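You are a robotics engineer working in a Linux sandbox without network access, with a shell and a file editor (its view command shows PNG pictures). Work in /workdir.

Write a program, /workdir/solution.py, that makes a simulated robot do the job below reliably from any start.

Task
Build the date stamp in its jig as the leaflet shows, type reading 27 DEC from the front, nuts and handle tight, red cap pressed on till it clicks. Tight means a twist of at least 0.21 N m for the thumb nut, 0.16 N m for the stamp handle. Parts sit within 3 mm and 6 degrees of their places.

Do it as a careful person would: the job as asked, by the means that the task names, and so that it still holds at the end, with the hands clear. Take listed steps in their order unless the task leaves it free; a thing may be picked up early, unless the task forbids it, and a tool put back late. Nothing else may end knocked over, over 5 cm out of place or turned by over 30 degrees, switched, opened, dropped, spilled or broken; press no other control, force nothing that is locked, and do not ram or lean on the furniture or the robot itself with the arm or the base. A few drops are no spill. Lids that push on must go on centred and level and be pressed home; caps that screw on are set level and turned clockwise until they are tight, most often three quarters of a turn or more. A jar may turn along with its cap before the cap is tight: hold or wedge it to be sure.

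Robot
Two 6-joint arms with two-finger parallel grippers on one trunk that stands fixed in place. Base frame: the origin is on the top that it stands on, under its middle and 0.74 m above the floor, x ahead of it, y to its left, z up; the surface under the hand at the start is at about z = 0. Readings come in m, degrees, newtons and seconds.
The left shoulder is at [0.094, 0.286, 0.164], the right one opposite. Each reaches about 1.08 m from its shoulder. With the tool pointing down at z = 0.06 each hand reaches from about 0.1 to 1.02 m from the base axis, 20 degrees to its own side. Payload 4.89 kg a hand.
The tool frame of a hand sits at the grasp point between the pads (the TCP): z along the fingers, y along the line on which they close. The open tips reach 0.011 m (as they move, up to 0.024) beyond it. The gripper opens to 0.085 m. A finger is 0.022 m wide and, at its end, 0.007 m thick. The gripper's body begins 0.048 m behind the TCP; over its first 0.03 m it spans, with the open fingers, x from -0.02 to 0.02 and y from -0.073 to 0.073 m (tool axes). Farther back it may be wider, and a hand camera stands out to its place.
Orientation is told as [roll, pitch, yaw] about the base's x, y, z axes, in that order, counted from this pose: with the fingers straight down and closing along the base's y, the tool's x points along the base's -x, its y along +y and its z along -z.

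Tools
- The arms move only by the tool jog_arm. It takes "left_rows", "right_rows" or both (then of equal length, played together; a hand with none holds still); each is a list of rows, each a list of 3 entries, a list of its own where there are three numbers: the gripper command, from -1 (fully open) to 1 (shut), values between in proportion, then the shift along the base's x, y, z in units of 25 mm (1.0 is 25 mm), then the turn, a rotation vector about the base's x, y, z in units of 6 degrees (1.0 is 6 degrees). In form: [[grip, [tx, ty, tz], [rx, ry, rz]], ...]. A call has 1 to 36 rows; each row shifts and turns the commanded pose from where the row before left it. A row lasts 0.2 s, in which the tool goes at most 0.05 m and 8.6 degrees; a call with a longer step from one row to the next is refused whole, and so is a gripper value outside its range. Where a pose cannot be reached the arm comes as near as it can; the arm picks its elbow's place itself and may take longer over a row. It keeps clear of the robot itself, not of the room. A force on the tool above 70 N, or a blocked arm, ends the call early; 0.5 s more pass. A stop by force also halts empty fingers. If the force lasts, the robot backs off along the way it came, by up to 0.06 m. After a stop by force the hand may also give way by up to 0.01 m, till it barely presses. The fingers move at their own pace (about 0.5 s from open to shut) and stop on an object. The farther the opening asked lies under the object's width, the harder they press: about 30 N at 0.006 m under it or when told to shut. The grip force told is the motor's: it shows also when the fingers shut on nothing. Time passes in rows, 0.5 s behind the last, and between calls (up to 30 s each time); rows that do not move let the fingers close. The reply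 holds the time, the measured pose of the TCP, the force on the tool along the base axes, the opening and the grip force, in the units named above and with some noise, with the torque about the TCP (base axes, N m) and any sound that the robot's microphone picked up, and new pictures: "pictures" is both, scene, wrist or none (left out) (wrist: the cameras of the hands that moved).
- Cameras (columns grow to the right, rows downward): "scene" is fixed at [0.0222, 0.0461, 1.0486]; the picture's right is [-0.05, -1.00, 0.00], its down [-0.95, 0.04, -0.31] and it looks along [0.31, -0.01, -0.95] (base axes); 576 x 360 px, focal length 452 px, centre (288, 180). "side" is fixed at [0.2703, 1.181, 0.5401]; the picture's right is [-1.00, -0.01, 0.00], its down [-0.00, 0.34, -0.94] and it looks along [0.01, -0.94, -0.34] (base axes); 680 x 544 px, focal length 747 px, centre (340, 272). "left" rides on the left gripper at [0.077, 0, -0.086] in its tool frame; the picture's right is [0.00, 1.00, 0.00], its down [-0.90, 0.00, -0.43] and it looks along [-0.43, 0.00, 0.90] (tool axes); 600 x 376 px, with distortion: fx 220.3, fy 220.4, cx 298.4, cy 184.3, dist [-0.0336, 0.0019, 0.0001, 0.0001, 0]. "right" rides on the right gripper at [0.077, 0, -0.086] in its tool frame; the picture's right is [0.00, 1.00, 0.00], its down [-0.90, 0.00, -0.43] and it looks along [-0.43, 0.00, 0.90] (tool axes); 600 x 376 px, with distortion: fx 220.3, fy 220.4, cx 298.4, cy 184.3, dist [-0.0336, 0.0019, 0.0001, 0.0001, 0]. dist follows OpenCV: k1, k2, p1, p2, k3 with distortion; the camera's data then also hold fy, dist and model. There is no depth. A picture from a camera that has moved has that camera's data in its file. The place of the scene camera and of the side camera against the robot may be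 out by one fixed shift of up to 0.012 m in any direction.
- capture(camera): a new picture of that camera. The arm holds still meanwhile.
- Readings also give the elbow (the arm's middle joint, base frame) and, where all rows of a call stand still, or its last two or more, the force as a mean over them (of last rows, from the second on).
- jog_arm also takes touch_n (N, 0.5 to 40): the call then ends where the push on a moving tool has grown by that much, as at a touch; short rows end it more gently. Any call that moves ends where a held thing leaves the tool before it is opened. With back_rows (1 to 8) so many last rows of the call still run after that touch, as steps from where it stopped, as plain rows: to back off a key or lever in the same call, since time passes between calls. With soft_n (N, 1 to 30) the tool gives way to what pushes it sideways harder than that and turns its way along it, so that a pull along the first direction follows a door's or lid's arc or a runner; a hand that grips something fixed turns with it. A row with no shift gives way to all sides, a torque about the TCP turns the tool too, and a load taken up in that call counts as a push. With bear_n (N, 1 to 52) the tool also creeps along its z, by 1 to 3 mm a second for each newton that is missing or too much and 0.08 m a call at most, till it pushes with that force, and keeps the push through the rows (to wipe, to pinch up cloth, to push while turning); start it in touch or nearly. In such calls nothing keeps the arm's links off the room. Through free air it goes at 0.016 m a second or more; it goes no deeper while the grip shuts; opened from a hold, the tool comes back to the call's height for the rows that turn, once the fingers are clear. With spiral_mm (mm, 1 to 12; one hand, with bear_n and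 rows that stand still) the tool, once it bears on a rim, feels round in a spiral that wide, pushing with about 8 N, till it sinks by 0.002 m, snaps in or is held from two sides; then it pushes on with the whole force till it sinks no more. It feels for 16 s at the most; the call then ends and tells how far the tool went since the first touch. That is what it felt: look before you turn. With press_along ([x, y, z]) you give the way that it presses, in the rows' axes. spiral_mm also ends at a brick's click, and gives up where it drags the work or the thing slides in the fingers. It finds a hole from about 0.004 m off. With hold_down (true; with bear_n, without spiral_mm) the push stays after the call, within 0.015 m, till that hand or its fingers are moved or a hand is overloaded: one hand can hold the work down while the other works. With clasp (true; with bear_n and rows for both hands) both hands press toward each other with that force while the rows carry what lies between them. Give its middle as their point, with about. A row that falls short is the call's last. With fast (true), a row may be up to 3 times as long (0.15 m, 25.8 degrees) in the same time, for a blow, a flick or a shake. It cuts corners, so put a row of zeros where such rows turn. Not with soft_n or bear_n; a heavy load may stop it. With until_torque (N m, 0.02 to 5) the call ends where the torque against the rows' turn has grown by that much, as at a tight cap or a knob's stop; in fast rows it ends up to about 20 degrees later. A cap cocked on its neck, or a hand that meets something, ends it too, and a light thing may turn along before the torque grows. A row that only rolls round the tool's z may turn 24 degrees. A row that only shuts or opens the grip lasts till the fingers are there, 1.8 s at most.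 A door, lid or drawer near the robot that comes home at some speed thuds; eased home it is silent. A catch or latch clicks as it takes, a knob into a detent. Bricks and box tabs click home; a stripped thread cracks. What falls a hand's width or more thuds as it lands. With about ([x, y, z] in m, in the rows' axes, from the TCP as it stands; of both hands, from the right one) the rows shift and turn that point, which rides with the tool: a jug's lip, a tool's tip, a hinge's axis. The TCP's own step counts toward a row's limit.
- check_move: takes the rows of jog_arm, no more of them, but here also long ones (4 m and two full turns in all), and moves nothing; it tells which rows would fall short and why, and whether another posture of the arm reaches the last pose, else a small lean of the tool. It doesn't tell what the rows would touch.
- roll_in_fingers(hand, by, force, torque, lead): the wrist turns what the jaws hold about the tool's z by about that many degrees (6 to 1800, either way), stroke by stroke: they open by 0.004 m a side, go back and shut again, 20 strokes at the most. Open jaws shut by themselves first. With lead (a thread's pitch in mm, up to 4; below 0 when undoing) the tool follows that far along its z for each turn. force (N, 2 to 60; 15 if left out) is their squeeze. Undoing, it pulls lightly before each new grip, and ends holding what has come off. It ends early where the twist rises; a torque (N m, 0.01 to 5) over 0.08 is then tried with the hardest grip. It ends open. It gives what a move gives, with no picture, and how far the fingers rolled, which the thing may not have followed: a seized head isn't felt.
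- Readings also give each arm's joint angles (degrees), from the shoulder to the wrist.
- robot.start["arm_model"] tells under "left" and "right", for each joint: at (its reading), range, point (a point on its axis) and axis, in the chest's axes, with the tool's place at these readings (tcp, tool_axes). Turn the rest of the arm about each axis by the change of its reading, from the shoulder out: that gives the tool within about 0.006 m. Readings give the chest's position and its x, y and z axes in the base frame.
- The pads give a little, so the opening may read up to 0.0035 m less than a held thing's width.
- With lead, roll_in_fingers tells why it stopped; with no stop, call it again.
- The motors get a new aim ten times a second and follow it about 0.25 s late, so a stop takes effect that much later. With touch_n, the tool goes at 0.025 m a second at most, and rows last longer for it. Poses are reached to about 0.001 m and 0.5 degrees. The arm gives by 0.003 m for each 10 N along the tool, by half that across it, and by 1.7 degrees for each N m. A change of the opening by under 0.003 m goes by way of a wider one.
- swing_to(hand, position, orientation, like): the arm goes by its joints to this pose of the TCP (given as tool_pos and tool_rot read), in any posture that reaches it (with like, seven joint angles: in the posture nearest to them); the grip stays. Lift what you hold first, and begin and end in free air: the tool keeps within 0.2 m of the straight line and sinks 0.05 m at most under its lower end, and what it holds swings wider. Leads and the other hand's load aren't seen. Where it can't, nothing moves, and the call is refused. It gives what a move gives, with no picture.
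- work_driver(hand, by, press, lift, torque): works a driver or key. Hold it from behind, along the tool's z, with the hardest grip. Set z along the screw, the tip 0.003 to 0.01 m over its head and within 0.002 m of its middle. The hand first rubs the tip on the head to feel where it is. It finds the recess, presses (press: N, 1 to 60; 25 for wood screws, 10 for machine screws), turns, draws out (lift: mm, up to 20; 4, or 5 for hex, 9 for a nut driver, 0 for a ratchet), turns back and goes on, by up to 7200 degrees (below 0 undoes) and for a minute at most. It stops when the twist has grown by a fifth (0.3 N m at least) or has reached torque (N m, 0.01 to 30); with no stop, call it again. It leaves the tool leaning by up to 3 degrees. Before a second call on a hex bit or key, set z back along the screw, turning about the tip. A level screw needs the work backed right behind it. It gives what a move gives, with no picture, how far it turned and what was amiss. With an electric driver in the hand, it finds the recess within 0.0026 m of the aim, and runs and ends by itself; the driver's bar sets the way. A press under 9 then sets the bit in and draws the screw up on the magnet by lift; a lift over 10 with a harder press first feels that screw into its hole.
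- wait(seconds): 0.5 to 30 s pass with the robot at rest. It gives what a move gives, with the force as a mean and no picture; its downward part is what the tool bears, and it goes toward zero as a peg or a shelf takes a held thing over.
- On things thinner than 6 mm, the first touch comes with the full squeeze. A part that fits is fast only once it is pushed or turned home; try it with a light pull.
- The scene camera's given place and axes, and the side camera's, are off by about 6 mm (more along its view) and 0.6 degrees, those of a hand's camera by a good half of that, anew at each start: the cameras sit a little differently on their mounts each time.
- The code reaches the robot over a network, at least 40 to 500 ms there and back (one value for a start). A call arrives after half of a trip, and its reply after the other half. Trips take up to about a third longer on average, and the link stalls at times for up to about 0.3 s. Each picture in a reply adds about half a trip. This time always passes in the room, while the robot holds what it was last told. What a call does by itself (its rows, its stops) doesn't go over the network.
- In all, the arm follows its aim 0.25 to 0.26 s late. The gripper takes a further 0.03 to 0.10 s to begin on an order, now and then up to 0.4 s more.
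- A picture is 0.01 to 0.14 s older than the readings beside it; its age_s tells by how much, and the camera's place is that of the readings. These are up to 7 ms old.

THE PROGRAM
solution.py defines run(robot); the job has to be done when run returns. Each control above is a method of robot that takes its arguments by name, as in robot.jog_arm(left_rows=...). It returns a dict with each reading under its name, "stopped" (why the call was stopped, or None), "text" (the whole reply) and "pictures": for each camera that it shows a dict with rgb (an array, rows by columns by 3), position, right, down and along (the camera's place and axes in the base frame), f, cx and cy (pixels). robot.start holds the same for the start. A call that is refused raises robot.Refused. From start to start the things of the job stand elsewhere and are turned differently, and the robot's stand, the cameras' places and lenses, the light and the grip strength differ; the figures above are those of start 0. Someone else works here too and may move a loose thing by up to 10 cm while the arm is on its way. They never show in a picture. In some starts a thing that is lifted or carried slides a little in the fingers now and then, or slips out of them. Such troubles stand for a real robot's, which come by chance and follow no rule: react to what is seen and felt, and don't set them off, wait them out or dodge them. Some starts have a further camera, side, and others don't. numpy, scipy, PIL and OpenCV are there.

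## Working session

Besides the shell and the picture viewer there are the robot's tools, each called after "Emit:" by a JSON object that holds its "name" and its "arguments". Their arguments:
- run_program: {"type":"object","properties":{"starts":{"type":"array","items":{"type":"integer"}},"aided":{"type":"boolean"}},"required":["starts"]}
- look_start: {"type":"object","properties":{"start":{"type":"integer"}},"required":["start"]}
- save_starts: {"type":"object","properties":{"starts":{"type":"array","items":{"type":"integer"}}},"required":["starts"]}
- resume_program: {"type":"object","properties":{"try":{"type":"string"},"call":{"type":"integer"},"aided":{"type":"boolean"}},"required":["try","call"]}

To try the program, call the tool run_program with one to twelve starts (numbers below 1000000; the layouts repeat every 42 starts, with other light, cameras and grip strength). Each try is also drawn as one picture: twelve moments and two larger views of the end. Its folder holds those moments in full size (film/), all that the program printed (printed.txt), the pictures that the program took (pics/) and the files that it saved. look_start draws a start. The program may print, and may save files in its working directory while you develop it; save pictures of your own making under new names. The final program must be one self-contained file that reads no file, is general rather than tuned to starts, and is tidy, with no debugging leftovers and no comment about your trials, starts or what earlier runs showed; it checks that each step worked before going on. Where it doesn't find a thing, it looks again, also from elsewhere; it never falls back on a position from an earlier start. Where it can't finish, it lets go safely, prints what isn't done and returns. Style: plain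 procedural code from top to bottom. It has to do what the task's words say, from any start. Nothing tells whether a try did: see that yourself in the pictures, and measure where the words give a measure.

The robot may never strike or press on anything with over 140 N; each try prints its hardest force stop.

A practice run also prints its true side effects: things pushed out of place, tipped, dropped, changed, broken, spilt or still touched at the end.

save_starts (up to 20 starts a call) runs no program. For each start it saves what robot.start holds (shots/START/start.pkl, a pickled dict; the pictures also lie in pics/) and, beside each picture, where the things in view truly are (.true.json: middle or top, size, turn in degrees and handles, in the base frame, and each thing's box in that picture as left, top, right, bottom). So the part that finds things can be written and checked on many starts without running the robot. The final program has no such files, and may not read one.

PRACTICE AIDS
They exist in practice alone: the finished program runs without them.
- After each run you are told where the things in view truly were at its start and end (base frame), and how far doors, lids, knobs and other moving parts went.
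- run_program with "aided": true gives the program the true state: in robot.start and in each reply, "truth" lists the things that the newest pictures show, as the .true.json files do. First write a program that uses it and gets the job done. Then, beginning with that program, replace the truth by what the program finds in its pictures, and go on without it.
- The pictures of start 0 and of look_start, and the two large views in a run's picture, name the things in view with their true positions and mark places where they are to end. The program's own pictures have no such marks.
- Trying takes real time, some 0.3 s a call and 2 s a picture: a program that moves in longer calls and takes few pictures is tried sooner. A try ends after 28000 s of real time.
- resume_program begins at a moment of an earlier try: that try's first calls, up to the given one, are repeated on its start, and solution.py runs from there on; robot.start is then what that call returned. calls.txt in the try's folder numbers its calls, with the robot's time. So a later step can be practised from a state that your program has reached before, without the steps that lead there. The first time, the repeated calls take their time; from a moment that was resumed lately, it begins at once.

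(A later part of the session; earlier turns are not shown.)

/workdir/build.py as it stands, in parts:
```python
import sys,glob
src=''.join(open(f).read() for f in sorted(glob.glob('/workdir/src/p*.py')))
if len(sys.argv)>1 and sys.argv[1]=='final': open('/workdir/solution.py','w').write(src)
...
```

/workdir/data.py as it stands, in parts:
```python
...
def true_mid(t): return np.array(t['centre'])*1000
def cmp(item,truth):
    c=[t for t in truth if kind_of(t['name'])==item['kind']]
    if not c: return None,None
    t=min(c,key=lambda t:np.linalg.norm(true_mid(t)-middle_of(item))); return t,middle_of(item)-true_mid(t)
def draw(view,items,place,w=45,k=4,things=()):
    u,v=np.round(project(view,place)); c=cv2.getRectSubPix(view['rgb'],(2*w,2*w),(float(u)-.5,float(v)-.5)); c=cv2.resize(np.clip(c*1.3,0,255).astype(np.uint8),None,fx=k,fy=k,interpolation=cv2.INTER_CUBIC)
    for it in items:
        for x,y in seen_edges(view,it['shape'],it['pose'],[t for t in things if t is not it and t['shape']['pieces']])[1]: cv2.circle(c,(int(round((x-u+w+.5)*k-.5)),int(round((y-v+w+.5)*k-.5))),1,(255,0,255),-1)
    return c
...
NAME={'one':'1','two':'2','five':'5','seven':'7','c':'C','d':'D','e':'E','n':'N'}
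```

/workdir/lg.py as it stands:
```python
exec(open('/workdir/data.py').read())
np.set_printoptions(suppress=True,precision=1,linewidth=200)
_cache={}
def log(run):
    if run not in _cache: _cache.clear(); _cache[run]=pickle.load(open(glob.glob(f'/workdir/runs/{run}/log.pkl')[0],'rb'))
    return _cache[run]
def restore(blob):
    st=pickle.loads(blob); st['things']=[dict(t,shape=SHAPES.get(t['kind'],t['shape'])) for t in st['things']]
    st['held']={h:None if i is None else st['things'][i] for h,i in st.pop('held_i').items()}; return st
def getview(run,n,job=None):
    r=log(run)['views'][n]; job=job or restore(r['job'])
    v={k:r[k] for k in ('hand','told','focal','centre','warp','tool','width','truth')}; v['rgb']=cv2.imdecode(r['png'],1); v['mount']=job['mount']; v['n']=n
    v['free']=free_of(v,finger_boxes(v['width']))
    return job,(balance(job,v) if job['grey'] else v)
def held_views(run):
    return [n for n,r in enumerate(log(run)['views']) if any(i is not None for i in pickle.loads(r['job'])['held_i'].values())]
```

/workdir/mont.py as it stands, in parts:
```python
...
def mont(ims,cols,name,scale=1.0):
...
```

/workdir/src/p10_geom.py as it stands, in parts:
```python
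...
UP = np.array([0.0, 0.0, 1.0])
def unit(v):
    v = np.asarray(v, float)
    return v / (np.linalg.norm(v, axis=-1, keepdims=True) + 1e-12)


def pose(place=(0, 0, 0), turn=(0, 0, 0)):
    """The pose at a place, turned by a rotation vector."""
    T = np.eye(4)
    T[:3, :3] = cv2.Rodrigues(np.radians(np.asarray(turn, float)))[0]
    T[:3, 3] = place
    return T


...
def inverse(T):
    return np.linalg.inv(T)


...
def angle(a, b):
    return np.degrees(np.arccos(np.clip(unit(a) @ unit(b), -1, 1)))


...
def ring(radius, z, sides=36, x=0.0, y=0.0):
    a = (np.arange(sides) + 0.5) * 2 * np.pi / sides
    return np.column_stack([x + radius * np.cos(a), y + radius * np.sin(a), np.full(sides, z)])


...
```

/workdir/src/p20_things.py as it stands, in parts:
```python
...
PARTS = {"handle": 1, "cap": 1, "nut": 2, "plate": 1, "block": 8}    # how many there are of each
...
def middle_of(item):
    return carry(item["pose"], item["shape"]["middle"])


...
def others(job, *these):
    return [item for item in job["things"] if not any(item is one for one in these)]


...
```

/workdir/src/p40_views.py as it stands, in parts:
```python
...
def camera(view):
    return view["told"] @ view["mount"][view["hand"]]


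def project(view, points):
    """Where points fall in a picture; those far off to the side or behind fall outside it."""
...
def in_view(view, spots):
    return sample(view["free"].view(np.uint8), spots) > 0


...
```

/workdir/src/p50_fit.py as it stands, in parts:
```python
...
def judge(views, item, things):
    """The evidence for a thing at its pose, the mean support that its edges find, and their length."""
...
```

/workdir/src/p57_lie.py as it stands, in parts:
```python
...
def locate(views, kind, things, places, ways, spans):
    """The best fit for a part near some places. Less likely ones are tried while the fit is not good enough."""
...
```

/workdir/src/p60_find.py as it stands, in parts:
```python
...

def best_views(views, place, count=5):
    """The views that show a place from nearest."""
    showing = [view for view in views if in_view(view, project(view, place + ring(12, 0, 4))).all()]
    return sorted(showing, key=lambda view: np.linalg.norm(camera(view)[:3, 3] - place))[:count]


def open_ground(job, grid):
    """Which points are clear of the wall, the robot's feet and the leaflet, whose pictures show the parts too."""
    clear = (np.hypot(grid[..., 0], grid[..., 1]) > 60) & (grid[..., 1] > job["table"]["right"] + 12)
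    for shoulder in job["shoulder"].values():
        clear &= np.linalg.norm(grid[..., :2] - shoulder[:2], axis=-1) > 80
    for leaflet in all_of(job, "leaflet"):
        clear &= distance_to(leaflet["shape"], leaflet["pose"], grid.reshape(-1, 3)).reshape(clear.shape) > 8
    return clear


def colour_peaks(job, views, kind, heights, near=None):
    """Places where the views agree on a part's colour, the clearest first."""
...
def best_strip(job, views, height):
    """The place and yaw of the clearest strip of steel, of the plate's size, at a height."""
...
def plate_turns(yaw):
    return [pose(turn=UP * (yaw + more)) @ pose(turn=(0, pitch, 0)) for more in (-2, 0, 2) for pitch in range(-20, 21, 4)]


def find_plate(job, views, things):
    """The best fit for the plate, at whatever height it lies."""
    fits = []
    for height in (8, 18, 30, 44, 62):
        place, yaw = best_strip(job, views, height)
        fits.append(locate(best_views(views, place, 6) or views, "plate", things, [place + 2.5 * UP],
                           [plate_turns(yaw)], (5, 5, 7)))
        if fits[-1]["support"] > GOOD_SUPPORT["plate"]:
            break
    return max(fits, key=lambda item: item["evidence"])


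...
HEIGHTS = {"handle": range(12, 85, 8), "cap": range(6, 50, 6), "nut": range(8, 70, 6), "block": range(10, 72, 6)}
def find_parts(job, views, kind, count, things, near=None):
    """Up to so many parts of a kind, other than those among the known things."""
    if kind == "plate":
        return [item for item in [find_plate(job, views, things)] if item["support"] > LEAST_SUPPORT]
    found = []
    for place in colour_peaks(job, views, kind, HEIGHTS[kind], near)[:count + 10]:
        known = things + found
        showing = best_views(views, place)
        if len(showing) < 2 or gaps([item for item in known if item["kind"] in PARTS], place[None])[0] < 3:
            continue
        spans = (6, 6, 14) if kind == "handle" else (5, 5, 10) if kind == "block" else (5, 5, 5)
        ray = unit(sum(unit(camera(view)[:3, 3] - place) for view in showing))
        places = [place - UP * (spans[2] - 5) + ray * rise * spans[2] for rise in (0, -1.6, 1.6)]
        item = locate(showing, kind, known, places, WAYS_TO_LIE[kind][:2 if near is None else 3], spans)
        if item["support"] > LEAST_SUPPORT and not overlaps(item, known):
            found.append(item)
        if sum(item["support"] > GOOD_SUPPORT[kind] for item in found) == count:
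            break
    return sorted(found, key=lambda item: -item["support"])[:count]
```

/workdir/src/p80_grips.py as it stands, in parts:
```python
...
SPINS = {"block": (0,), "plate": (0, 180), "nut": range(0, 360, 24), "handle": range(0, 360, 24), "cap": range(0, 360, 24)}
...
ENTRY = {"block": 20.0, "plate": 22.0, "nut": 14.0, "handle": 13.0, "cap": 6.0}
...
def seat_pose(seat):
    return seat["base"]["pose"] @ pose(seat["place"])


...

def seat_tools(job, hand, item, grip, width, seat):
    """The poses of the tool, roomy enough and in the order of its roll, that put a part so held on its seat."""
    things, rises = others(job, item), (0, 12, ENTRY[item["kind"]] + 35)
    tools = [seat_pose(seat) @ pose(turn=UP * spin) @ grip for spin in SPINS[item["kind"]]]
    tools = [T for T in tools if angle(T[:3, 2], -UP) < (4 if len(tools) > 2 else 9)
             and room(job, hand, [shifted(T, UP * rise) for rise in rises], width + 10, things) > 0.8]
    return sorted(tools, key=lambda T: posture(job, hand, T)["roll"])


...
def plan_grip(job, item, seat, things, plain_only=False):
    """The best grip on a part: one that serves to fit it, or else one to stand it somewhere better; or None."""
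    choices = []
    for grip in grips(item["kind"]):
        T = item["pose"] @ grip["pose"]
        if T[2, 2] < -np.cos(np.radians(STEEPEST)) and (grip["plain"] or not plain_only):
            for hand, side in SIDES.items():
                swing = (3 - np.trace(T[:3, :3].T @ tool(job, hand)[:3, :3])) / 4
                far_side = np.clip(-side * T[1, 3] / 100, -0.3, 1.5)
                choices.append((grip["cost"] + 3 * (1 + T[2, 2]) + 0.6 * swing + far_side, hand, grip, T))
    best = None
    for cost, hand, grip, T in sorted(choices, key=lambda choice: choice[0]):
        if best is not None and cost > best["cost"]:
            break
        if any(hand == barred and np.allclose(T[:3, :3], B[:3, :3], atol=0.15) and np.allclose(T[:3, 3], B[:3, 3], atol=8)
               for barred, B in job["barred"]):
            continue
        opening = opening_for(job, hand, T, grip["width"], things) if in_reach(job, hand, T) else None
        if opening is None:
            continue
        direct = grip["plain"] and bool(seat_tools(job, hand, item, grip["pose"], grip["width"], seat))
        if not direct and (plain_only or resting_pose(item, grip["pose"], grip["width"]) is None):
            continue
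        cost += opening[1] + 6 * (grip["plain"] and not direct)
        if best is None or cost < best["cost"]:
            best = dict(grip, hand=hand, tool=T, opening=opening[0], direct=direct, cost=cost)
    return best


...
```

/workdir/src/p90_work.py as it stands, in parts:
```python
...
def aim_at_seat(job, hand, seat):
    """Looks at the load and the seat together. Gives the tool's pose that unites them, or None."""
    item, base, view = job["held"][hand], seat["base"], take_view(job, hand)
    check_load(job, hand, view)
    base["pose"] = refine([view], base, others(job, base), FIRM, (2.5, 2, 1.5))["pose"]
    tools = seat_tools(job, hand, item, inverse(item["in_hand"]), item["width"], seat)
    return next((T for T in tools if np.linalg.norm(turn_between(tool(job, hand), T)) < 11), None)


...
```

View /workdir/v/a.png

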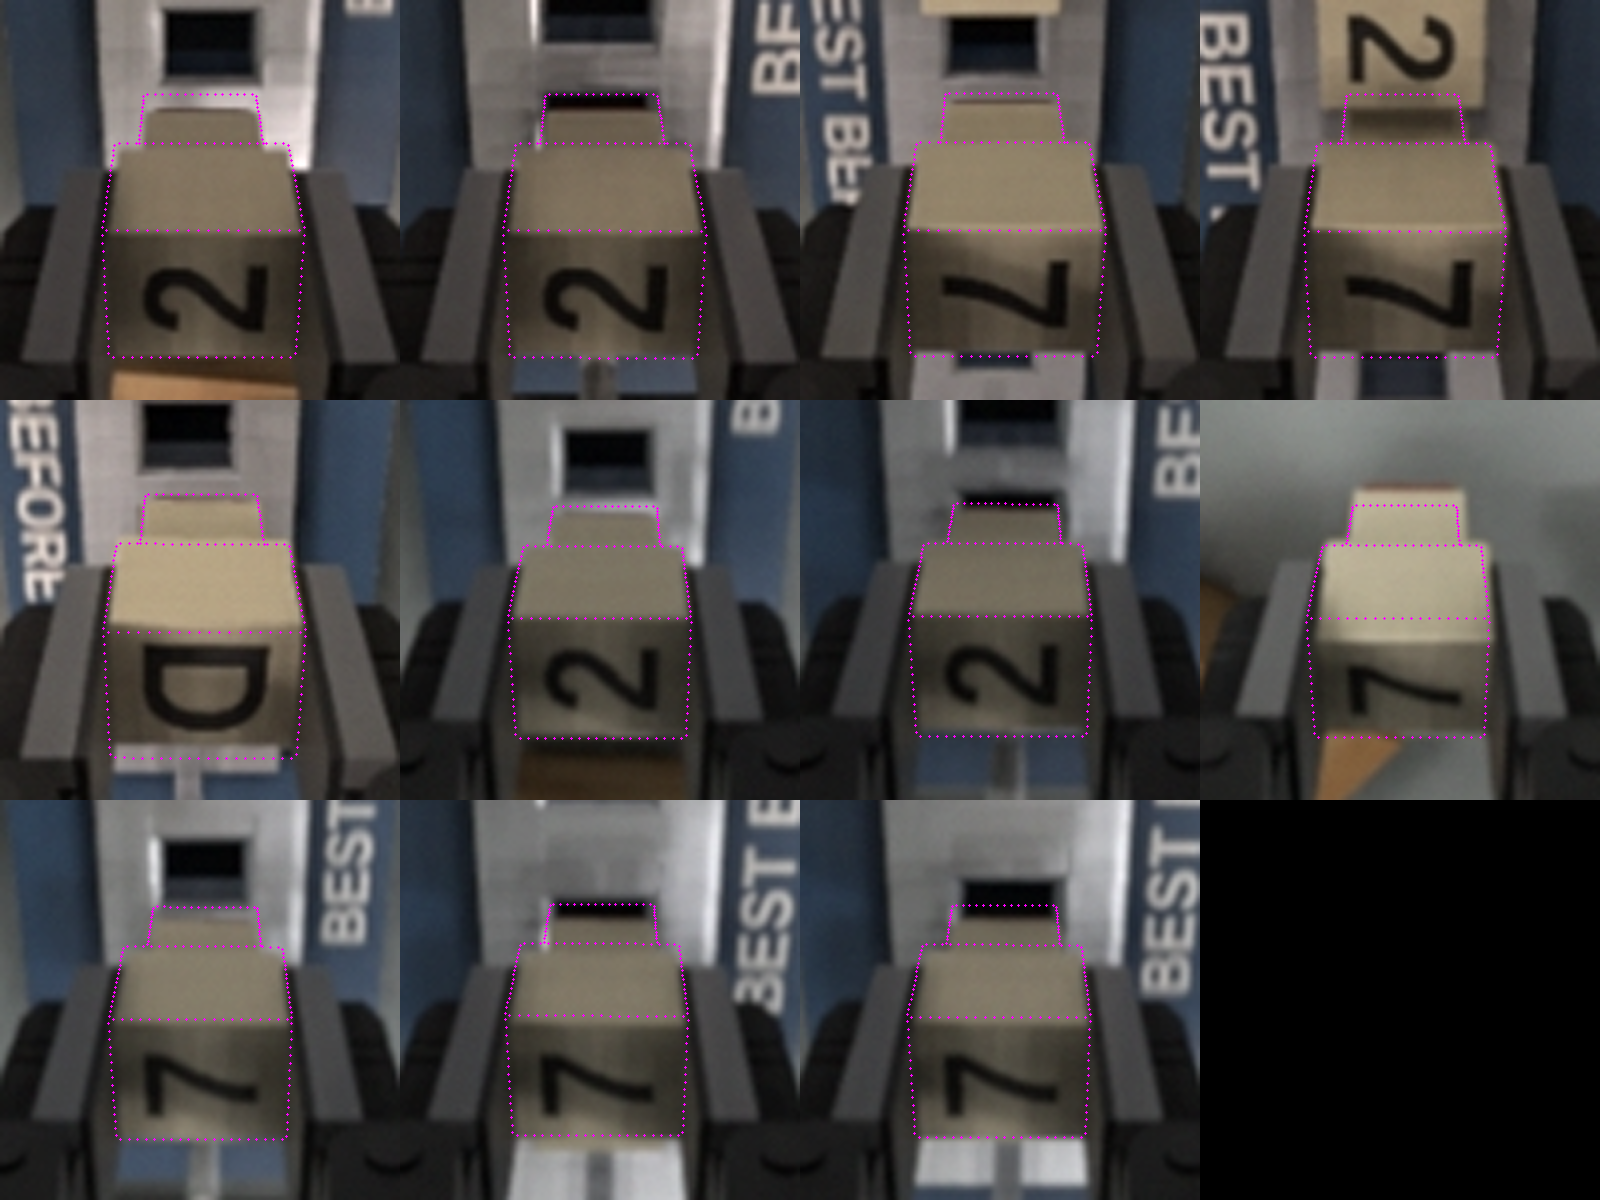

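```bash
cd /workdir; cat > ed.py <<'EOF'
import glob
def sub(a,b,f=None):
    fs=[f for f in ([f] if f else glob.glob('/workdir/src/p*.py')) if a in open(f).read()]
    assert len(fs)==1,(a,fs); s=open(fs[0]).read(); assert s.count(a)==1,(a,s.count(a)); open(fs[0],'w').write(s.replace(a,b))
def cut(a,b,new):
    "replace from a up to (not including) b; b None = end of file"
    fs=[f for f in glob.glob('/workdir/src/p*.py') if a in open(f).read()]; assert len(fs)==1,(a,fs)
    s=open(fs[0]).read(); i=s.index(a); j=len(s) if b is None else s.index(b,i+1); open(fs[0],'w').write(s[:i]+new+s[j:])
EOF
python3 - <<'EOF'
from ed import *
sub('''def seat_tools(job, hand, item, grip, width, seat):''','''def seat_tools(job, hand, kind, grip, width, seat, things):''')
sub('''    things, rises = others(job, item), (0, 12, ENTRY[item["kind"]] + 35)
    tools = [seat_pose(seat) @ pose(turn=UP * spin) @ grip for spin in SPINS[item["kind"]]]''','''    rises = (0, 12, ENTRY[kind] + 35)
    tools = [seat_pose(seat) @ pose(turn=UP * spin) @ grip for spin in SPINS[kind]]''')
sub('''seat_tools(job, hand, item, grip["pose"], grip["width"], seat))''','''seat_tools(job, hand, item["kind"], grip["pose"], grip["width"], seat, things))''')
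sub('''    tools = seat_tools(job, hand, item, inverse(item["in_hand"]), item["width"], seat)
    return''','''    tools = seat_tools(job, hand, item["kind"], inverse(item["in_hand"]), item["width"], seat, others(job, item))
    return''')
sub('''seat_tools(job, hand, item, inverse(item["in_hand"]), item["width"], seat)''','''seat_tools(job, hand, item["kind"], inverse(item["in_hand"]), item["width"], seat, others(job, item))''')
cut('def best_views','def open_ground','''def best_views(views, place, count=6):
    """The views that show a place from nearest and most from above."""
    showing = [view for view in views if in_view(view, project(view, place + ring(12, 0, 4))).all()]
    rays = [camera(view)[:3, 3] - place for view in showing]
    return [showing[k] for k in np.argsort([np.linalg.norm(ray) / max(unit(ray)[2], 0.1) ** 2 for ray in rays])[:count]]


''')
sub('best_views(views, place, 6)','best_views(views, place)')
EOF
cat > t9.py <<'EOF'
exec(open('/workdir/lg.py').read())
def sv(run):
    L=log(run); job=restore(L['states'][0][2]); job['things']=[t for t in job['things'] if t['kind'] not in PARTS]
    V=[getview(run,n,job)[1] for n,r in enumerate(L['views']) if r['call']<=L['states'][0][1]]
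    truth=list({(t['name'],tuple(t['centre'])):t for v in V for t in v['truth']}.values()) or _things(int(run.split('start')[1])%42)
    return job,V,truth
if __name__=='__main__':
  for pat in sys.argv[1:]:
    for run in sorted(os.path.basename(p) for p in glob.glob('/workdir/runs/'+pat+'*')):
        job,V,truth=sv(run); o=run
        for kind,n in PARTS.items():
            t0=time.time(); F=find_parts(job,V,kind,n,job['things']); job['things']+=F; o+=' %s(%d/%d %.0fs)'%(kind[:3],len(F),n,time.time()-t0)
            for it in F:
                t,e=cmp(it,truth); tl=angle(it['pose'][:3,2],UP)
                if kind=='block': o+=' %s%s'%(it['sign'],'' if NAME[t['name'].split()[-1]]==it['sign'] else '!')
                o+=('%.2f'%it['support'])[1:]+('?' if t is None else '' if np.linalg.norm(e)<3 and abs(tl-t.get('tilt',0))<5 else '[%s %.0f/%.0f]'%(e.round(),tl,t.get('tilt',0)))
        print(o)
EOF
python3 t9.py 015
```

```text
015_start0 han(1/1 1s).56 cap(1/1 1s).92 nut(2/2 1s).82.75 pla(1/1 2s).74 blo(8/8 12s) 1.85 5.85 D.79 E.79 C.79 N.78 2.75 7.70
015_start26 han(1/1 1s).61 cap(1/1 1s).89 nut(2/2 1s).84.77 pla(1/1 11s).55[[-120.  140.   47.] 9/0] blo(6/8 12s) E.85 1.84 5.78 D.78 2.75 7.64
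```

```bash
cd /workdir; cat > t6.py <<'EOF'
exec(open('/workdir/t9.py').read().split("if __name__")[0])
job,V,truth=sv('015_start26')
ims=[]
P=[true_mid(t) for t in truth if 'plate' in t['name']][0]
for h in (8,18,62): print(best_strip(job,V,h),P)
place,yaw=best_strip(job,V,8); W=best_views(V,place); it=locate(W,'plate',job['things'],[place+2.5*UP],[plate_turns(yaw)],(5,5,7)); print(it['support'],middle_of(it),[judge([v],it,job['things'])['support'].round(2) for v in W])
ims+=[draw(v,[it],P,100,2) for v in W[:4]]
pk=colour_peaks(job,V,'block',HEIGHTS['block']); print(pk[:14]); B=[t for t in truth if 'block' in t['name']]; print([(t['name'][-3:],true_mid(t)) for t in B][:12])
P=[true_mid(t) for t in truth if 'case' in t['name']][0]
ims+=[draw(v,[],P,100,2) for v in best_views(V,P)[:4]]
mont(ims,4,'a.png')
EOF
python3 t6.py
```

```text
(array([ 469., -100.,    8.]), np.float64(67.5)) [470. -98.  11.]
(array([463., -94.,  18.]), np.float64(67.5)) [470. -98.  11.]
(array([355.,  35.,  62.]), np.float64(85.0)) [470. -98.  11.]
0.5912089080228767 [469.6 -98.2  10.8] [np.float64(0.56), np.float64(0.74), np.float64(0.55), np.float64(0.55), np.float64(0.56), np.float64(0.57)]
[[448. 672.  16.]
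 [276. 672.  22.]
 [416. 672.  10.]
 [304. 672.  70.]
 [192. 672.  28.]
 [336. 672.  28.]
 [360. 672.  70.]
 [ 84. 672.  28.]
 [ 40. 660.  34.]
 [332. 220.  34.]
 [392. 212.  40.]
 [ 40. 260.  70.]
 [ 40. 176.  70.]
 [368. 408.  16.]]
[('r c', array([347., 336.,  26.])), ('ven', array([270., 159.,  20.])), ('r e', array([334., 222.,  26.])), ('two', array([367., 409.,  20.])), ('r d', array([398., 253.,  26.])), ('r n', array([403., 291.,  26.])), ('one', array([339., 260.,  26.])), ('ive', array([394., 215.,  26.]))]
```

View /workdir/v/a.png

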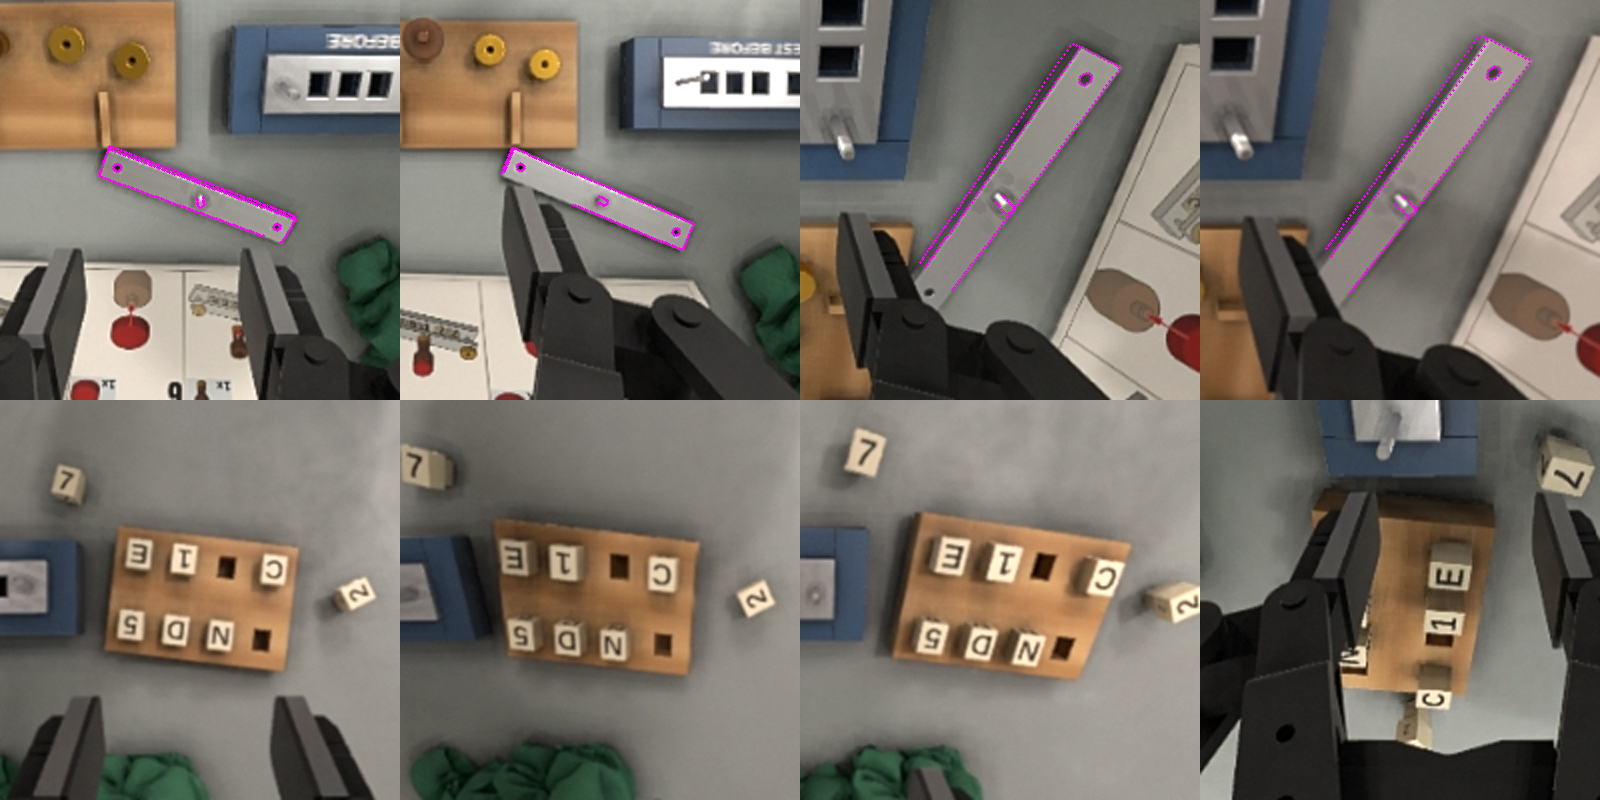

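```bash
cd /workdir; ls; ls src runs | head -80; wc -l src/*.py; cat build.py; cat layer.py
```

```text
__pycache__
build.py
c1.py
c2.py
c3.py
data.py
dev.py
ed.py
exp1.py
exp2.py
exp3.py
exp4.py
exp5.py
g1.py
g2.py
gather.py
k1.py
k2.py
k3.py
layer.py
lg.py
lib.py
mont.py
off.py
pics
runs
shots
solution.py
src
src_old
start0
t1.py
t2.py
t3.py
t4.py
t5.py
t6.py
t7.py
t8.py
t9.py
tr.py
v
runs:
004_start0
005_start0
006_start0
007_start0
008_start26
009_start26
010_start26
011_start26
012_start27
012_start29
012_start34
012_start35
012_start38
012_start8
013_start0
013_start1
014_start0
014_start2
014_start20
014_start28
014_start32
014_start33
014_start37
014_start5
015_start0
015_start26

src:
p10_geom.py
p20_things.py
p30_arms.py
p40_views.py
p50_fit.py
p55_signs.py
p57_lie.py
p60_find.py
p70_look.py
p80_grips.py
p90_work.py
  150 src/p10_geom.py
   56 src/p20_things.py
  312 src/p30_arms.py
  130 src/p40_views.py
  168 src/p50_fit.py
   71 src/p55_signs.py
   73 src/p57_lie.py
  177 src/p60_find.py
  119 src/p70_look.py
  123 src/p80_grips.py
  333 src/p90_work.py
 1712 total
import sys,glob
src=''.join(open(f).read() for f in sorted(glob.glob('/workdir/src/p*.py')))
if len(sys.argv)>1 and sys.argv[1]=='final': open('/workdir/solution.py','w').write(src)
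else: open('/workdir/solution.py','w').write(src+'\n\nRESUME=%r\n'%(sys.argv[2:] if len(sys.argv)>2 else None)+open('/workdir/layer.py').read())
compile(open('/workdir/solution.py').read(),'s','exec'); print(len(src.splitlines()),'lines')
# ---- development layer: logging only ----
import pickle as _pk, time as _tm, traceback as _tb, os as _os
np.set_printoptions(suppress=True, precision=1, linewidth=200)
_L = {'calls': 0, 'truth': [], 'views': [], 'job': None, 't0': _tm.time(), 'states': []}
def _kind(n):
    for k in ('block','plate','nut','cap','handle','jig','frame','case','board','leaflet','shirt'):
        if k in n: return k
_F = open('log.txt', 'w')
def _p(*a): print('[%d %.0fs]' % (_L['calls'], _L['job']['reading']['t'] if _L['job'] else 0), *a, flush=True, file=_F)
def _err(it):
    c = [t for t in _L['truth'] if _kind(t['name']) == it['kind']]
    if not c: return ''
    m = middle_of(it); t = min(c, key=lambda t: np.linalg.norm(np.array(t['centre']) * 1000 - m))
    o = ' ERR %s tilt %s' % (m - np.array(t['centre']) * 1000, t.get('tilt'))
    if it['kind'] in ('block', 'plate', 'frame'): o += ' dyaw %.1f' % ((np.degrees(np.arctan2(it['pose'][1, 0], it['pose'][0, 0])) - t['yaw'] + 90) % 180 - 90)
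    return o
def _d(it):
    return '%s%s at %s tilt %.0f s%.2f%s' % (it['kind'], it['sign'] or '', middle_of(it), angle(it['pose'][:3, 2], UP), it.get('support', 0), ' m%.2f' % it['match'] if 'match' in it else '')
class _R:
    def __init__(s, r): s._r = r; s.start = r.start; s.Refused = r.Refused
    def __getattr__(s, n):
        def f(**k):
            _L['calls'] += 1
            try: r = getattr(s._r, n)(**k)
            except s._r.Refused as e:
                _p('REFUSED', n, str(e)[:200]); raise
            if n == 'capture' and r.get('truth'): _L['truth'] = r['truth']['things'] if isinstance(r['truth'], dict) else r['truth']
            if n == 'check_move':
                if 'fall short' in r['text']: _p('   short:', r['text'][:160].replace('\n', ' '))
            elif r.get('stopped') or r.get('heard') or 'out of reach' in r['text']:
                h = k.get('hand') or k.get('camera') or ('left' if 'left_rows' in k else 'right')
                _p('   stop', n, {a: b for a, b in k.items() if 'rows' not in a}, str(r.get('stopped'))[:75], 'heard', r.get('heard'), 'F', r[h + '_contact_force'], 'Tz', r[h + '_ft_torque'][2], 'z %.1f' % (1000 * r[h + '_tool_pos'][2]), 'OOR' * ('out of reach' in r['text']), r.get('fingers rolled', ''))
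            return r
        return f
def _slim(job):
    return _pk.dumps({k: v for k, v in job.items() if k != 'robot'} | {'things': [dict(t, shape=None if t['kind'] in SHAPES else t['shape']) for t in job['things']], 'held': None,
        'held_i': {h: next((i for i, t in enumerate(job['things']) if t is v), None) for h, v in job['held'].items()}, 'reading': {k: v for k, v in job['reading'].items() if k not in ('pictures', 'truth')}})
def _wrap(name, after=None, before=None):
    f = globals()[name]
    def g(*a, **k):
        t = _tm.process_time()
        if before: before(*a, **k)
        try: r = f(*a, **k)
        except (Lost, Stuck) as e:
            _p(name, 'raised', e); raise
        if after: after(r, _tm.process_time() - t, *a, **k)
        return r
    globals()[name] = g
def _a_view(r, dt, job, hand):
    _L['views'].append({k: v for k, v in r.items() if k in ('hand', 'told', 'focal', 'centre', 'warp', 'tool', 'width')} | {'png': cv2.imencode('.png', r['rgb'])[1], 'truth': _L['truth'], 'call': _L['calls'], 'job': _slim(job)})
    r['n'] = len(_L['views']) - 1
_wrap('take_view', _a_view)
def _a_job(r, dt, robot): _L['job'] = r
_wrap('new_job', _a_job)
def _a_survey(r, dt, job):
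    keep = _L['truth']; _L['truth'] = list({(t['name'], tuple(t['centre'])): t for v in _L['views'][-18:] for t in v['truth']}.values())
    _p('survey cpu %.0f' % dt, {k: round(v) for k, v in job['table'].items()}, 'views', len(_L['views']))
    for it in job['things']:
        if it['kind'] != 'shirt': _p('      ', _d(it), _err(it))
    _L['truth'] = keep
_wrap('survey', _a_survey)
_wrap('calibrate', lambda r, dt, job, v: _p('calibrate %.2f n=%d' % (r, len(v)), [(m[:3, 3], turn_between(np.eye(4), m)) for m in job['mount'].values()]))
_wrap('search_near', lambda r, dt, job, kind, p: _p('search_near cpu %.0f' % dt, p, [_d(it) for it in all_of(job, kind) if not it['fitted'] and np.linalg.norm(middle_of(it) - p) < 200]))
_wrap('sight', lambda r, dt, job, it, v: _p(' sight v%s' % [x.get('n') for x in v], _d(it), _err(it), 'cpu %.1f' % dt))
_wrap('confirm', lambda r, dt, job, it, v: _p(' confirm', _d(it), _err(it)))
def _a_plan(r, dt, job, it, seat, things, plain_only=False):
    if not plain_only: _p(' plan cpu %.1f' % dt, r and '%s direct=%s plain=%s w%.0f open%.0f cost%.1f lean %.0f roll %.0f grip %s' % (r['hand'], r['direct'], r['plain'], r['width'], r['opening'], r['cost'], angle(r['tool'][:3, 2], -UP), posture(job, r['hand'], r['tool'])['roll'], r['pose'][:3, 3]))
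_wrap('plan_grip', _a_plan)
def _a_grasp(r, dt, job, it, seat): _p(' grasp', r and 'width %.1f in_hand %s' % (jaw_width(job, r['hand']), it['in_hand'][:3, 3]))
_wrap('grasp', _a_grasp)
def _b_load(job, hand, view): _L['ih'] = job['held'][hand]['in_hand']
def _a_load(r, dt, job, hand, view):
    it = job['held'][hand]; m = it['shape']['middle']
    _p('  load v%d' % view['n'], 'shift', carry(it['in_hand'], m) - carry(_L['ih'], m), 'turn', turn_between(_L['ih'], it['in_hand']), _err(it), 'Fz', job['reading'][hand + '_contact_force'][2])
_wrap('check_load', _a_load, _b_load)
_wrap('aim_at_seat', lambda r, dt, job, hand, seat: _p('  aim', None if r is None else r[:3, 3] - tool(job, hand)[:3, 3], 'base', seat['base']['pose'][:3, 3], _err(seat['base'])))
def _b_settle(job, hand, goal, within): _L['sc'] = _L['calls']
_wrap('settle', lambda r, dt, job, hand, goal, within: _p('  settle n%d' % (_L['calls'] - _L['sc']), tool(job, hand)[:3, 3] - goal[:3, 3], turn_between(goal, tool(job, hand))), _b_settle)
_wrap('started', lambda r, dt, it, seat: offset_from(it, seat)[0] < 10 and _p('  started', r, np.array(offset_from(it, seat))))
_wrap('lower_onto', lambda r, dt, *a: _p(' lower_onto', r))
_wrap('free_roll', lambda r, dt, job, hand, it, T, way: _p('  free_roll', way, r, 'roll %.0f' % posture(job, hand, T)['roll'], job['reading'][hand + '_joint angles'][-1]))
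_wrap('screw_home', lambda r, dt, *a: _p(' screw_home', r))
_wrap('press_home', lambda r, dt, *a: _p(' press_home', r))
_wrap('set_down', lambda r, dt, job, hand, seat: _p(' set_down', tool(job, hand)[:3, 3], 'cpu %.1f' % dt))
def _b_sits(job, it, seat, views): _L['of'] = offset_from; _L['offs'] = []; globals()['offset_from'] = lambda *a: (_L['offs'].append(_L['of'](*a)), _L['offs'][-1])[1]
def _a_sits(r, dt, job, it, seat, views): globals()['offset_from'] = _L['of']; _p(' sits_right v%s' % [x.get('n') for x in views], r, np.array(_L['offs'][-1]), _err(it))
_wrap('sits_right', _a_sits, _b_sits)
_wrap('route_to', lambda r, dt, job, hand, goal, *a: (r is None or dt > 3) and _p('   route', hand, goal[:3, 3], r and len(r), 'cpu %.1f' % dt))
def _b_install(job, seat):
    _p('==== install', seat['name'], 'real %.0f cpu %.0f' % (_tm.time() - _L['t0'], _tm.process_time())); _L['states'].append((seat['name'], _L['calls'], _slim(job))); _save()
_wrap('install', None, _b_install)
def _save(): _pk.dump({'views': _L['views'], 'states': _L['states']}, open('log.pkl', 'wb'))
def _restore(job, blob):
    st = _pk.loads(blob); st['things'] = [dict(t, shape=SHAPES.get(t['kind'], t['shape'])) for t in st['things']]
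    st['held'] = {h: None if i is None else st['things'][i] for h, i in st.pop('held_i').items()}
    job.update({k: v for k, v in st.items() if k != 'reading'}); return job
_run = run
def run(robot):
    try:
        if RESUME:
            name, calls, blob = [s for s in _pk.load(open('/workdir/runs/%s/log.pkl' % RESUME[0], 'rb'))['states'] if s[1] == int(RESUME[1])][0]
            import glob
            robot.start.setdefault('arm_model', _pk.load(open('/workdir/shots/0/start.pkl', 'rb'))['arm_model'])
            job = _restore(new_job(_R(robot)), blob); _L['calls'] = calls
            seats = [dict(zip(("name", "kind", "sign", "base", "place"), step)) for step in STEPS]
            first = [s['name'] for s in seats].index(name)
            if len(RESUME) > 2: exec(open('/workdir/' + RESUME[2]).read(), globals() | locals())
            else:
                for seat in seats[first:]:
                    seat["base"] = next(item for item in all_of(job, seat["base"]) if item["fitted"]); install(job, seat)
                let_go(job)
        else: _run(_R(robot))
    except Exception: print(_tb.format_exc())
    _p('END real %.0f cpu %.0f' % (_tm.time() - _L['t0'], _tm.process_time())); _save()
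```

```bash
cd /workdir; cat src/p10*.py src/p20*.py
```

```text
from functools import lru_cache
from itertools import islice, product

import cv2
import numpy as np
from scipy import ndimage
from scipy.linalg import block_diag
from scipy.spatial import cKDTree
from scipy.spatial.transform import Rotation

# ---------------------------------------------------------------------------
# Poses. Lengths are in mm, angles in degrees, poses are 4 x 4 matrices.
# ---------------------------------------------------------------------------

UP = np.array([0.0, 0.0, 1.0])


def unit(v):
    v = np.asarray(v, float)
    return v / (np.linalg.norm(v, axis=-1, keepdims=True) + 1e-12)


def pose(place=(0, 0, 0), turn=(0, 0, 0)):
    """The pose at a place, turned by a rotation vector."""
    T = np.eye(4)
    T[:3, :3] = cv2.Rodrigues(np.radians(np.asarray(turn, float)))[0]
    T[:3, 3] = place
    return T


def pose_from_axes(place, y, z):
    """The pose with the given z axis and its y axis as near to y as can be."""
    z = unit(z)
    x = unit(np.cross(y, z))
    T = np.eye(4)
    T[:3] = np.column_stack([x, np.cross(z, x), z, place])
    return T


def inverse(T):
    return np.linalg.inv(T)


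def carry(T, points):
    return np.asarray(points, float) @ T[:3, :3].T + T[:3, 3]


def shifted(T, by):
    return pose(by) @ T


def turn_between(A, B):
    """The rotation vector, in base axes, that takes A to B."""
    return Rotation.from_matrix(B[:3, :3] @ A[:3, :3].T).as_rotvec(degrees=True)


def angle(a, b):
    return np.degrees(np.arccos(np.clip(unit(a) @ unit(b), -1, 1)))


def heading(degrees):
    return np.array([np.cos(np.radians(degrees)), np.sin(np.radians(degrees)), 0.0])


# ---------------------------------------------------------------------------
# Shapes: convex pieces, and the edges by which a camera sees them.
# ---------------------------------------------------------------------------

def ring(radius, z, sides=36, x=0.0, y=0.0):
    a = (np.arange(sides) + 0.5) * 2 * np.pi / sides
    return np.column_stack([x + radius * np.cos(a), y + radius * np.sin(a), np.full(sides, z)])


def oblong(wide, deep, z, x=0.0, y=0.0):
    return np.array([[x + i * wide / 2, y + j * deep / 2, z] for i, j in ((1, 1), (-1, 1), (-1, -1), (1, -1))])


def piece(lower, upper):
    """The convex piece between two rings of corners, with its edges: ends, the two faces, and whether smooth."""
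    lower_next, upper_next = np.roll(lower, -1, 0), np.roll(upper, -1, 0)
    sides = unit(np.cross(lower_next - lower, upper - lower))
    normals = np.vstack([sides, UP, -UP])
    edges = [edge for i, side in enumerate(sides) for edge in (
        (lower[i], upper[i], side, sides[i - 1], False), (lower[i], lower_next[i], side, -UP, False),
        (upper[i], upper_next[i], side, UP, False))]
    return {"corners": np.vstack([lower, upper]), "normals": normals, "edges": edges,
            "offsets": np.sum(normals * np.vstack([lower, upper[0], lower[0]]), 1)}


def box(wide, deep, z0, z1, x=0.0, y=0.0):
    return piece(oblong(wide, deep, z0, x, y), oblong(wide, deep, z1, x, y))


def lathe(profile, creases=(), sides=36, x=0.0, y=0.0):
    """The pieces of a round body with the given radii and heights. Its edges show only on its outline,
    but for the rims named as creases."""
    rings = [ring(radius, z, sides, x, y) for radius, z in profile]
    faces = [unit(np.cross(np.roll(a, -1, 0) - a, b - a)) for a, b in zip(rings, rings[1:])]
    faces = [np.tile(-UP, (sides, 1))] + faces + [np.tile(UP, (sides, 1))]
    edges = [(r[i - 1], r[i], faces[k][i - 1], faces[k + 1][i - 1], k not in creases)
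             for k, r in enumerate(rings) for i in range(sides)]
    pieces = []
    for a, b, face in zip(rings, rings[1:], faces[1:]):
        if b[0, 2] > a[0, 2]:
            edges += [(a[i], b[i], face[i], face[i - 1], True) for i in range(sides)]
            pieces.append(dict(piece(a, b), edges=[]))
    pieces[0]["edges"] = edges
    return pieces


def opening(corners, normal=UP):
    """The edges of a hole in a flat face."""
    return [(a, b, normal, normal, False) for a, b in zip(corners, np.roll(corners, -1, 0))]


def shape(pieces, holes=(), spacing=1.5):
    """Pieces, with points spread along all their edges."""
    rows = []
    for a, b, n1, n2, smooth in [e for p in pieces for e in p["edges"]] + [e for h in holes for e in h]:
        count = max(1, int(np.linalg.norm(b - a) / spacing))
        share = np.linalg.norm(b - a) / count / spacing
        rows += [[*(a + (b - a) * (k + 0.5) / count), *unit(b - a), *n1, *n2, smooth, share] for k in range(count)]
    rows = np.array(rows)
    corners = np.vstack([p["corners"] for p in pieces])
    middle = (corners.min(0) + corners.max(0)) / 2
    return {"pieces": pieces, "corners": corners, "middle": middle,
            "radius": np.linalg.norm(corners - middle, axis=1).max(),
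            "points": rows[:, :3], "along": rows[:, 3:6], "face1": rows[:, 6:9], "face2": rows[:, 9:12],
            "smooth": rows[:, 12] > 0, "share": rows[:, 13]}


def hidden(pieces, points, eye, skin_depth=0.15):
    """Which points have one of the pieces between them and the eye."""
    result = np.zeros(len(points), bool)
    for p in pieces:
        outside = points @ p["normals"].T - p["offsets"] + skin_depth
        closing = (points - eye) @ p["normals"].T
        reach = outside / np.where(np.abs(closing) < 1e-9, 1e-9, closing)
        enter = np.where(closing > -1e-9, reach, 0.0).max(1)
        leave = np.where(closing <= -1e-9, reach, 1.0).min(1)
        result |= enter < leave
    return result


def distance_to(form, T, points):
    """How far the points lie outside a shape at the pose T (below zero: inside)."""
    local = carry(inverse(T), points)
    if "cloud" in form:
        return form["cloud"].query(local)[0] - 5
    return np.min([(local @ p["normals"].T - p["offsets"]).max(1) for p in form["pieces"]], 0)


# ---------------------------------------------------------------------------
# The things of the job. Each has its origin under its middle, with z up; for
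# the stamp's parts x is the way that the type reads and y points to the back.
# ---------------------------------------------------------------------------

TYPE = {"2": -53.0, "7": -29.0, "D": 5.0, "E": 29.0, "C": 53.0}    # the pockets along the frame
POSTS = (-82.0, 82.0)
FRAME_TOP = 34.0

SHAPES = {
    "block": shape([box(14, 18, 0, 20.5), box(20, 24, 20, 40)], spacing=1.2),
    "plate": shape([box(190, 28, 0, 8)] + lathe([(3, 7), (3, 21)], sides=12),
                   [opening(ring(3.5, 8, 12, x=x)) for x in POSTS], spacing=2.5),
    "nut": shape(lathe([(7.3, 0), (7.3, 5.7), (13.8, 5.7), (13.8, 15)], creases=(0, 2, 3)),
                 [opening(ring(3.1, 15, 12)), opening(ring(3.1, 0, 12), -UP)]),
    "handle": shape(lathe([(10.6, 0), (10.6, 14.5), (9.3, 24), (10, 34), (16.8, 46.5), (16.8, 64.5), (16, 66),
                           (4.7, 66), (4.7, 72.6)], creases=(0, 8), sides=28)),
    "cap": shape(lathe([(15.7, 0), (15.7, 11.7), (13.9, 14), (9, 15)], creases=(0,)),
                 [opening(ring(5.5, 0, 16), -UP)]),
    "jig": shape([box(240, 84, 0, 28)], spacing=4),
    "frame": shape([box(190, 44, 25, FRAME_TOP)] + [p for x in POSTS for p in lathe([(3, 33), (3, 76)], sides=12, x=x)],
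                   spacing=2.5),
    "case": shape([box(160, 110, 0, 26)], spacing=4),
    "board": shape([box(230, 120, 0, 8), box(8, 48, 7, 21, -55, 30), box(8, 48, 7, 21, 55, 30)]
                   + lathe([(3, 7), (3, 21)], sides=8, x=30, y=-30), spacing=4),
    "leaflet": shape([piece(oblong(420, 193, 0), oblong(420, 4, 265))], spacing=12),
}
PARTS = {"handle": 1, "cap": 1, "nut": 2, "plate": 1, "block": 8}    # how many there are of each


def thing(kind, T, form=None):
    return {"kind": kind, "pose": T, "shape": form or SHAPES[kind], "sign": None, "fitted": False}


def middle_of(item):
    return carry(item["pose"], item["shape"]["middle"])


def all_of(job, kind):
    return [item for item in job["things"] if item["kind"] == kind]


def others(job, *these):
    return [item for item in job["things"] if not any(item is one for one in these)]


def gaps(things, points, floor=0.0, limit=90.0):
    """How far each point is from the floor and from the nearest thing, up to a limit."""
    gap = np.minimum(points[:, 2] - floor, limit)
    for item in things:
        near = np.linalg.norm(points - middle_of(item), axis=1) < item["shape"]["radius"] + limit
        if near.any():
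            gap[near] = np.minimum(gap[near], distance_to(item["shape"], item["pose"], points[near]))
    return gap
```

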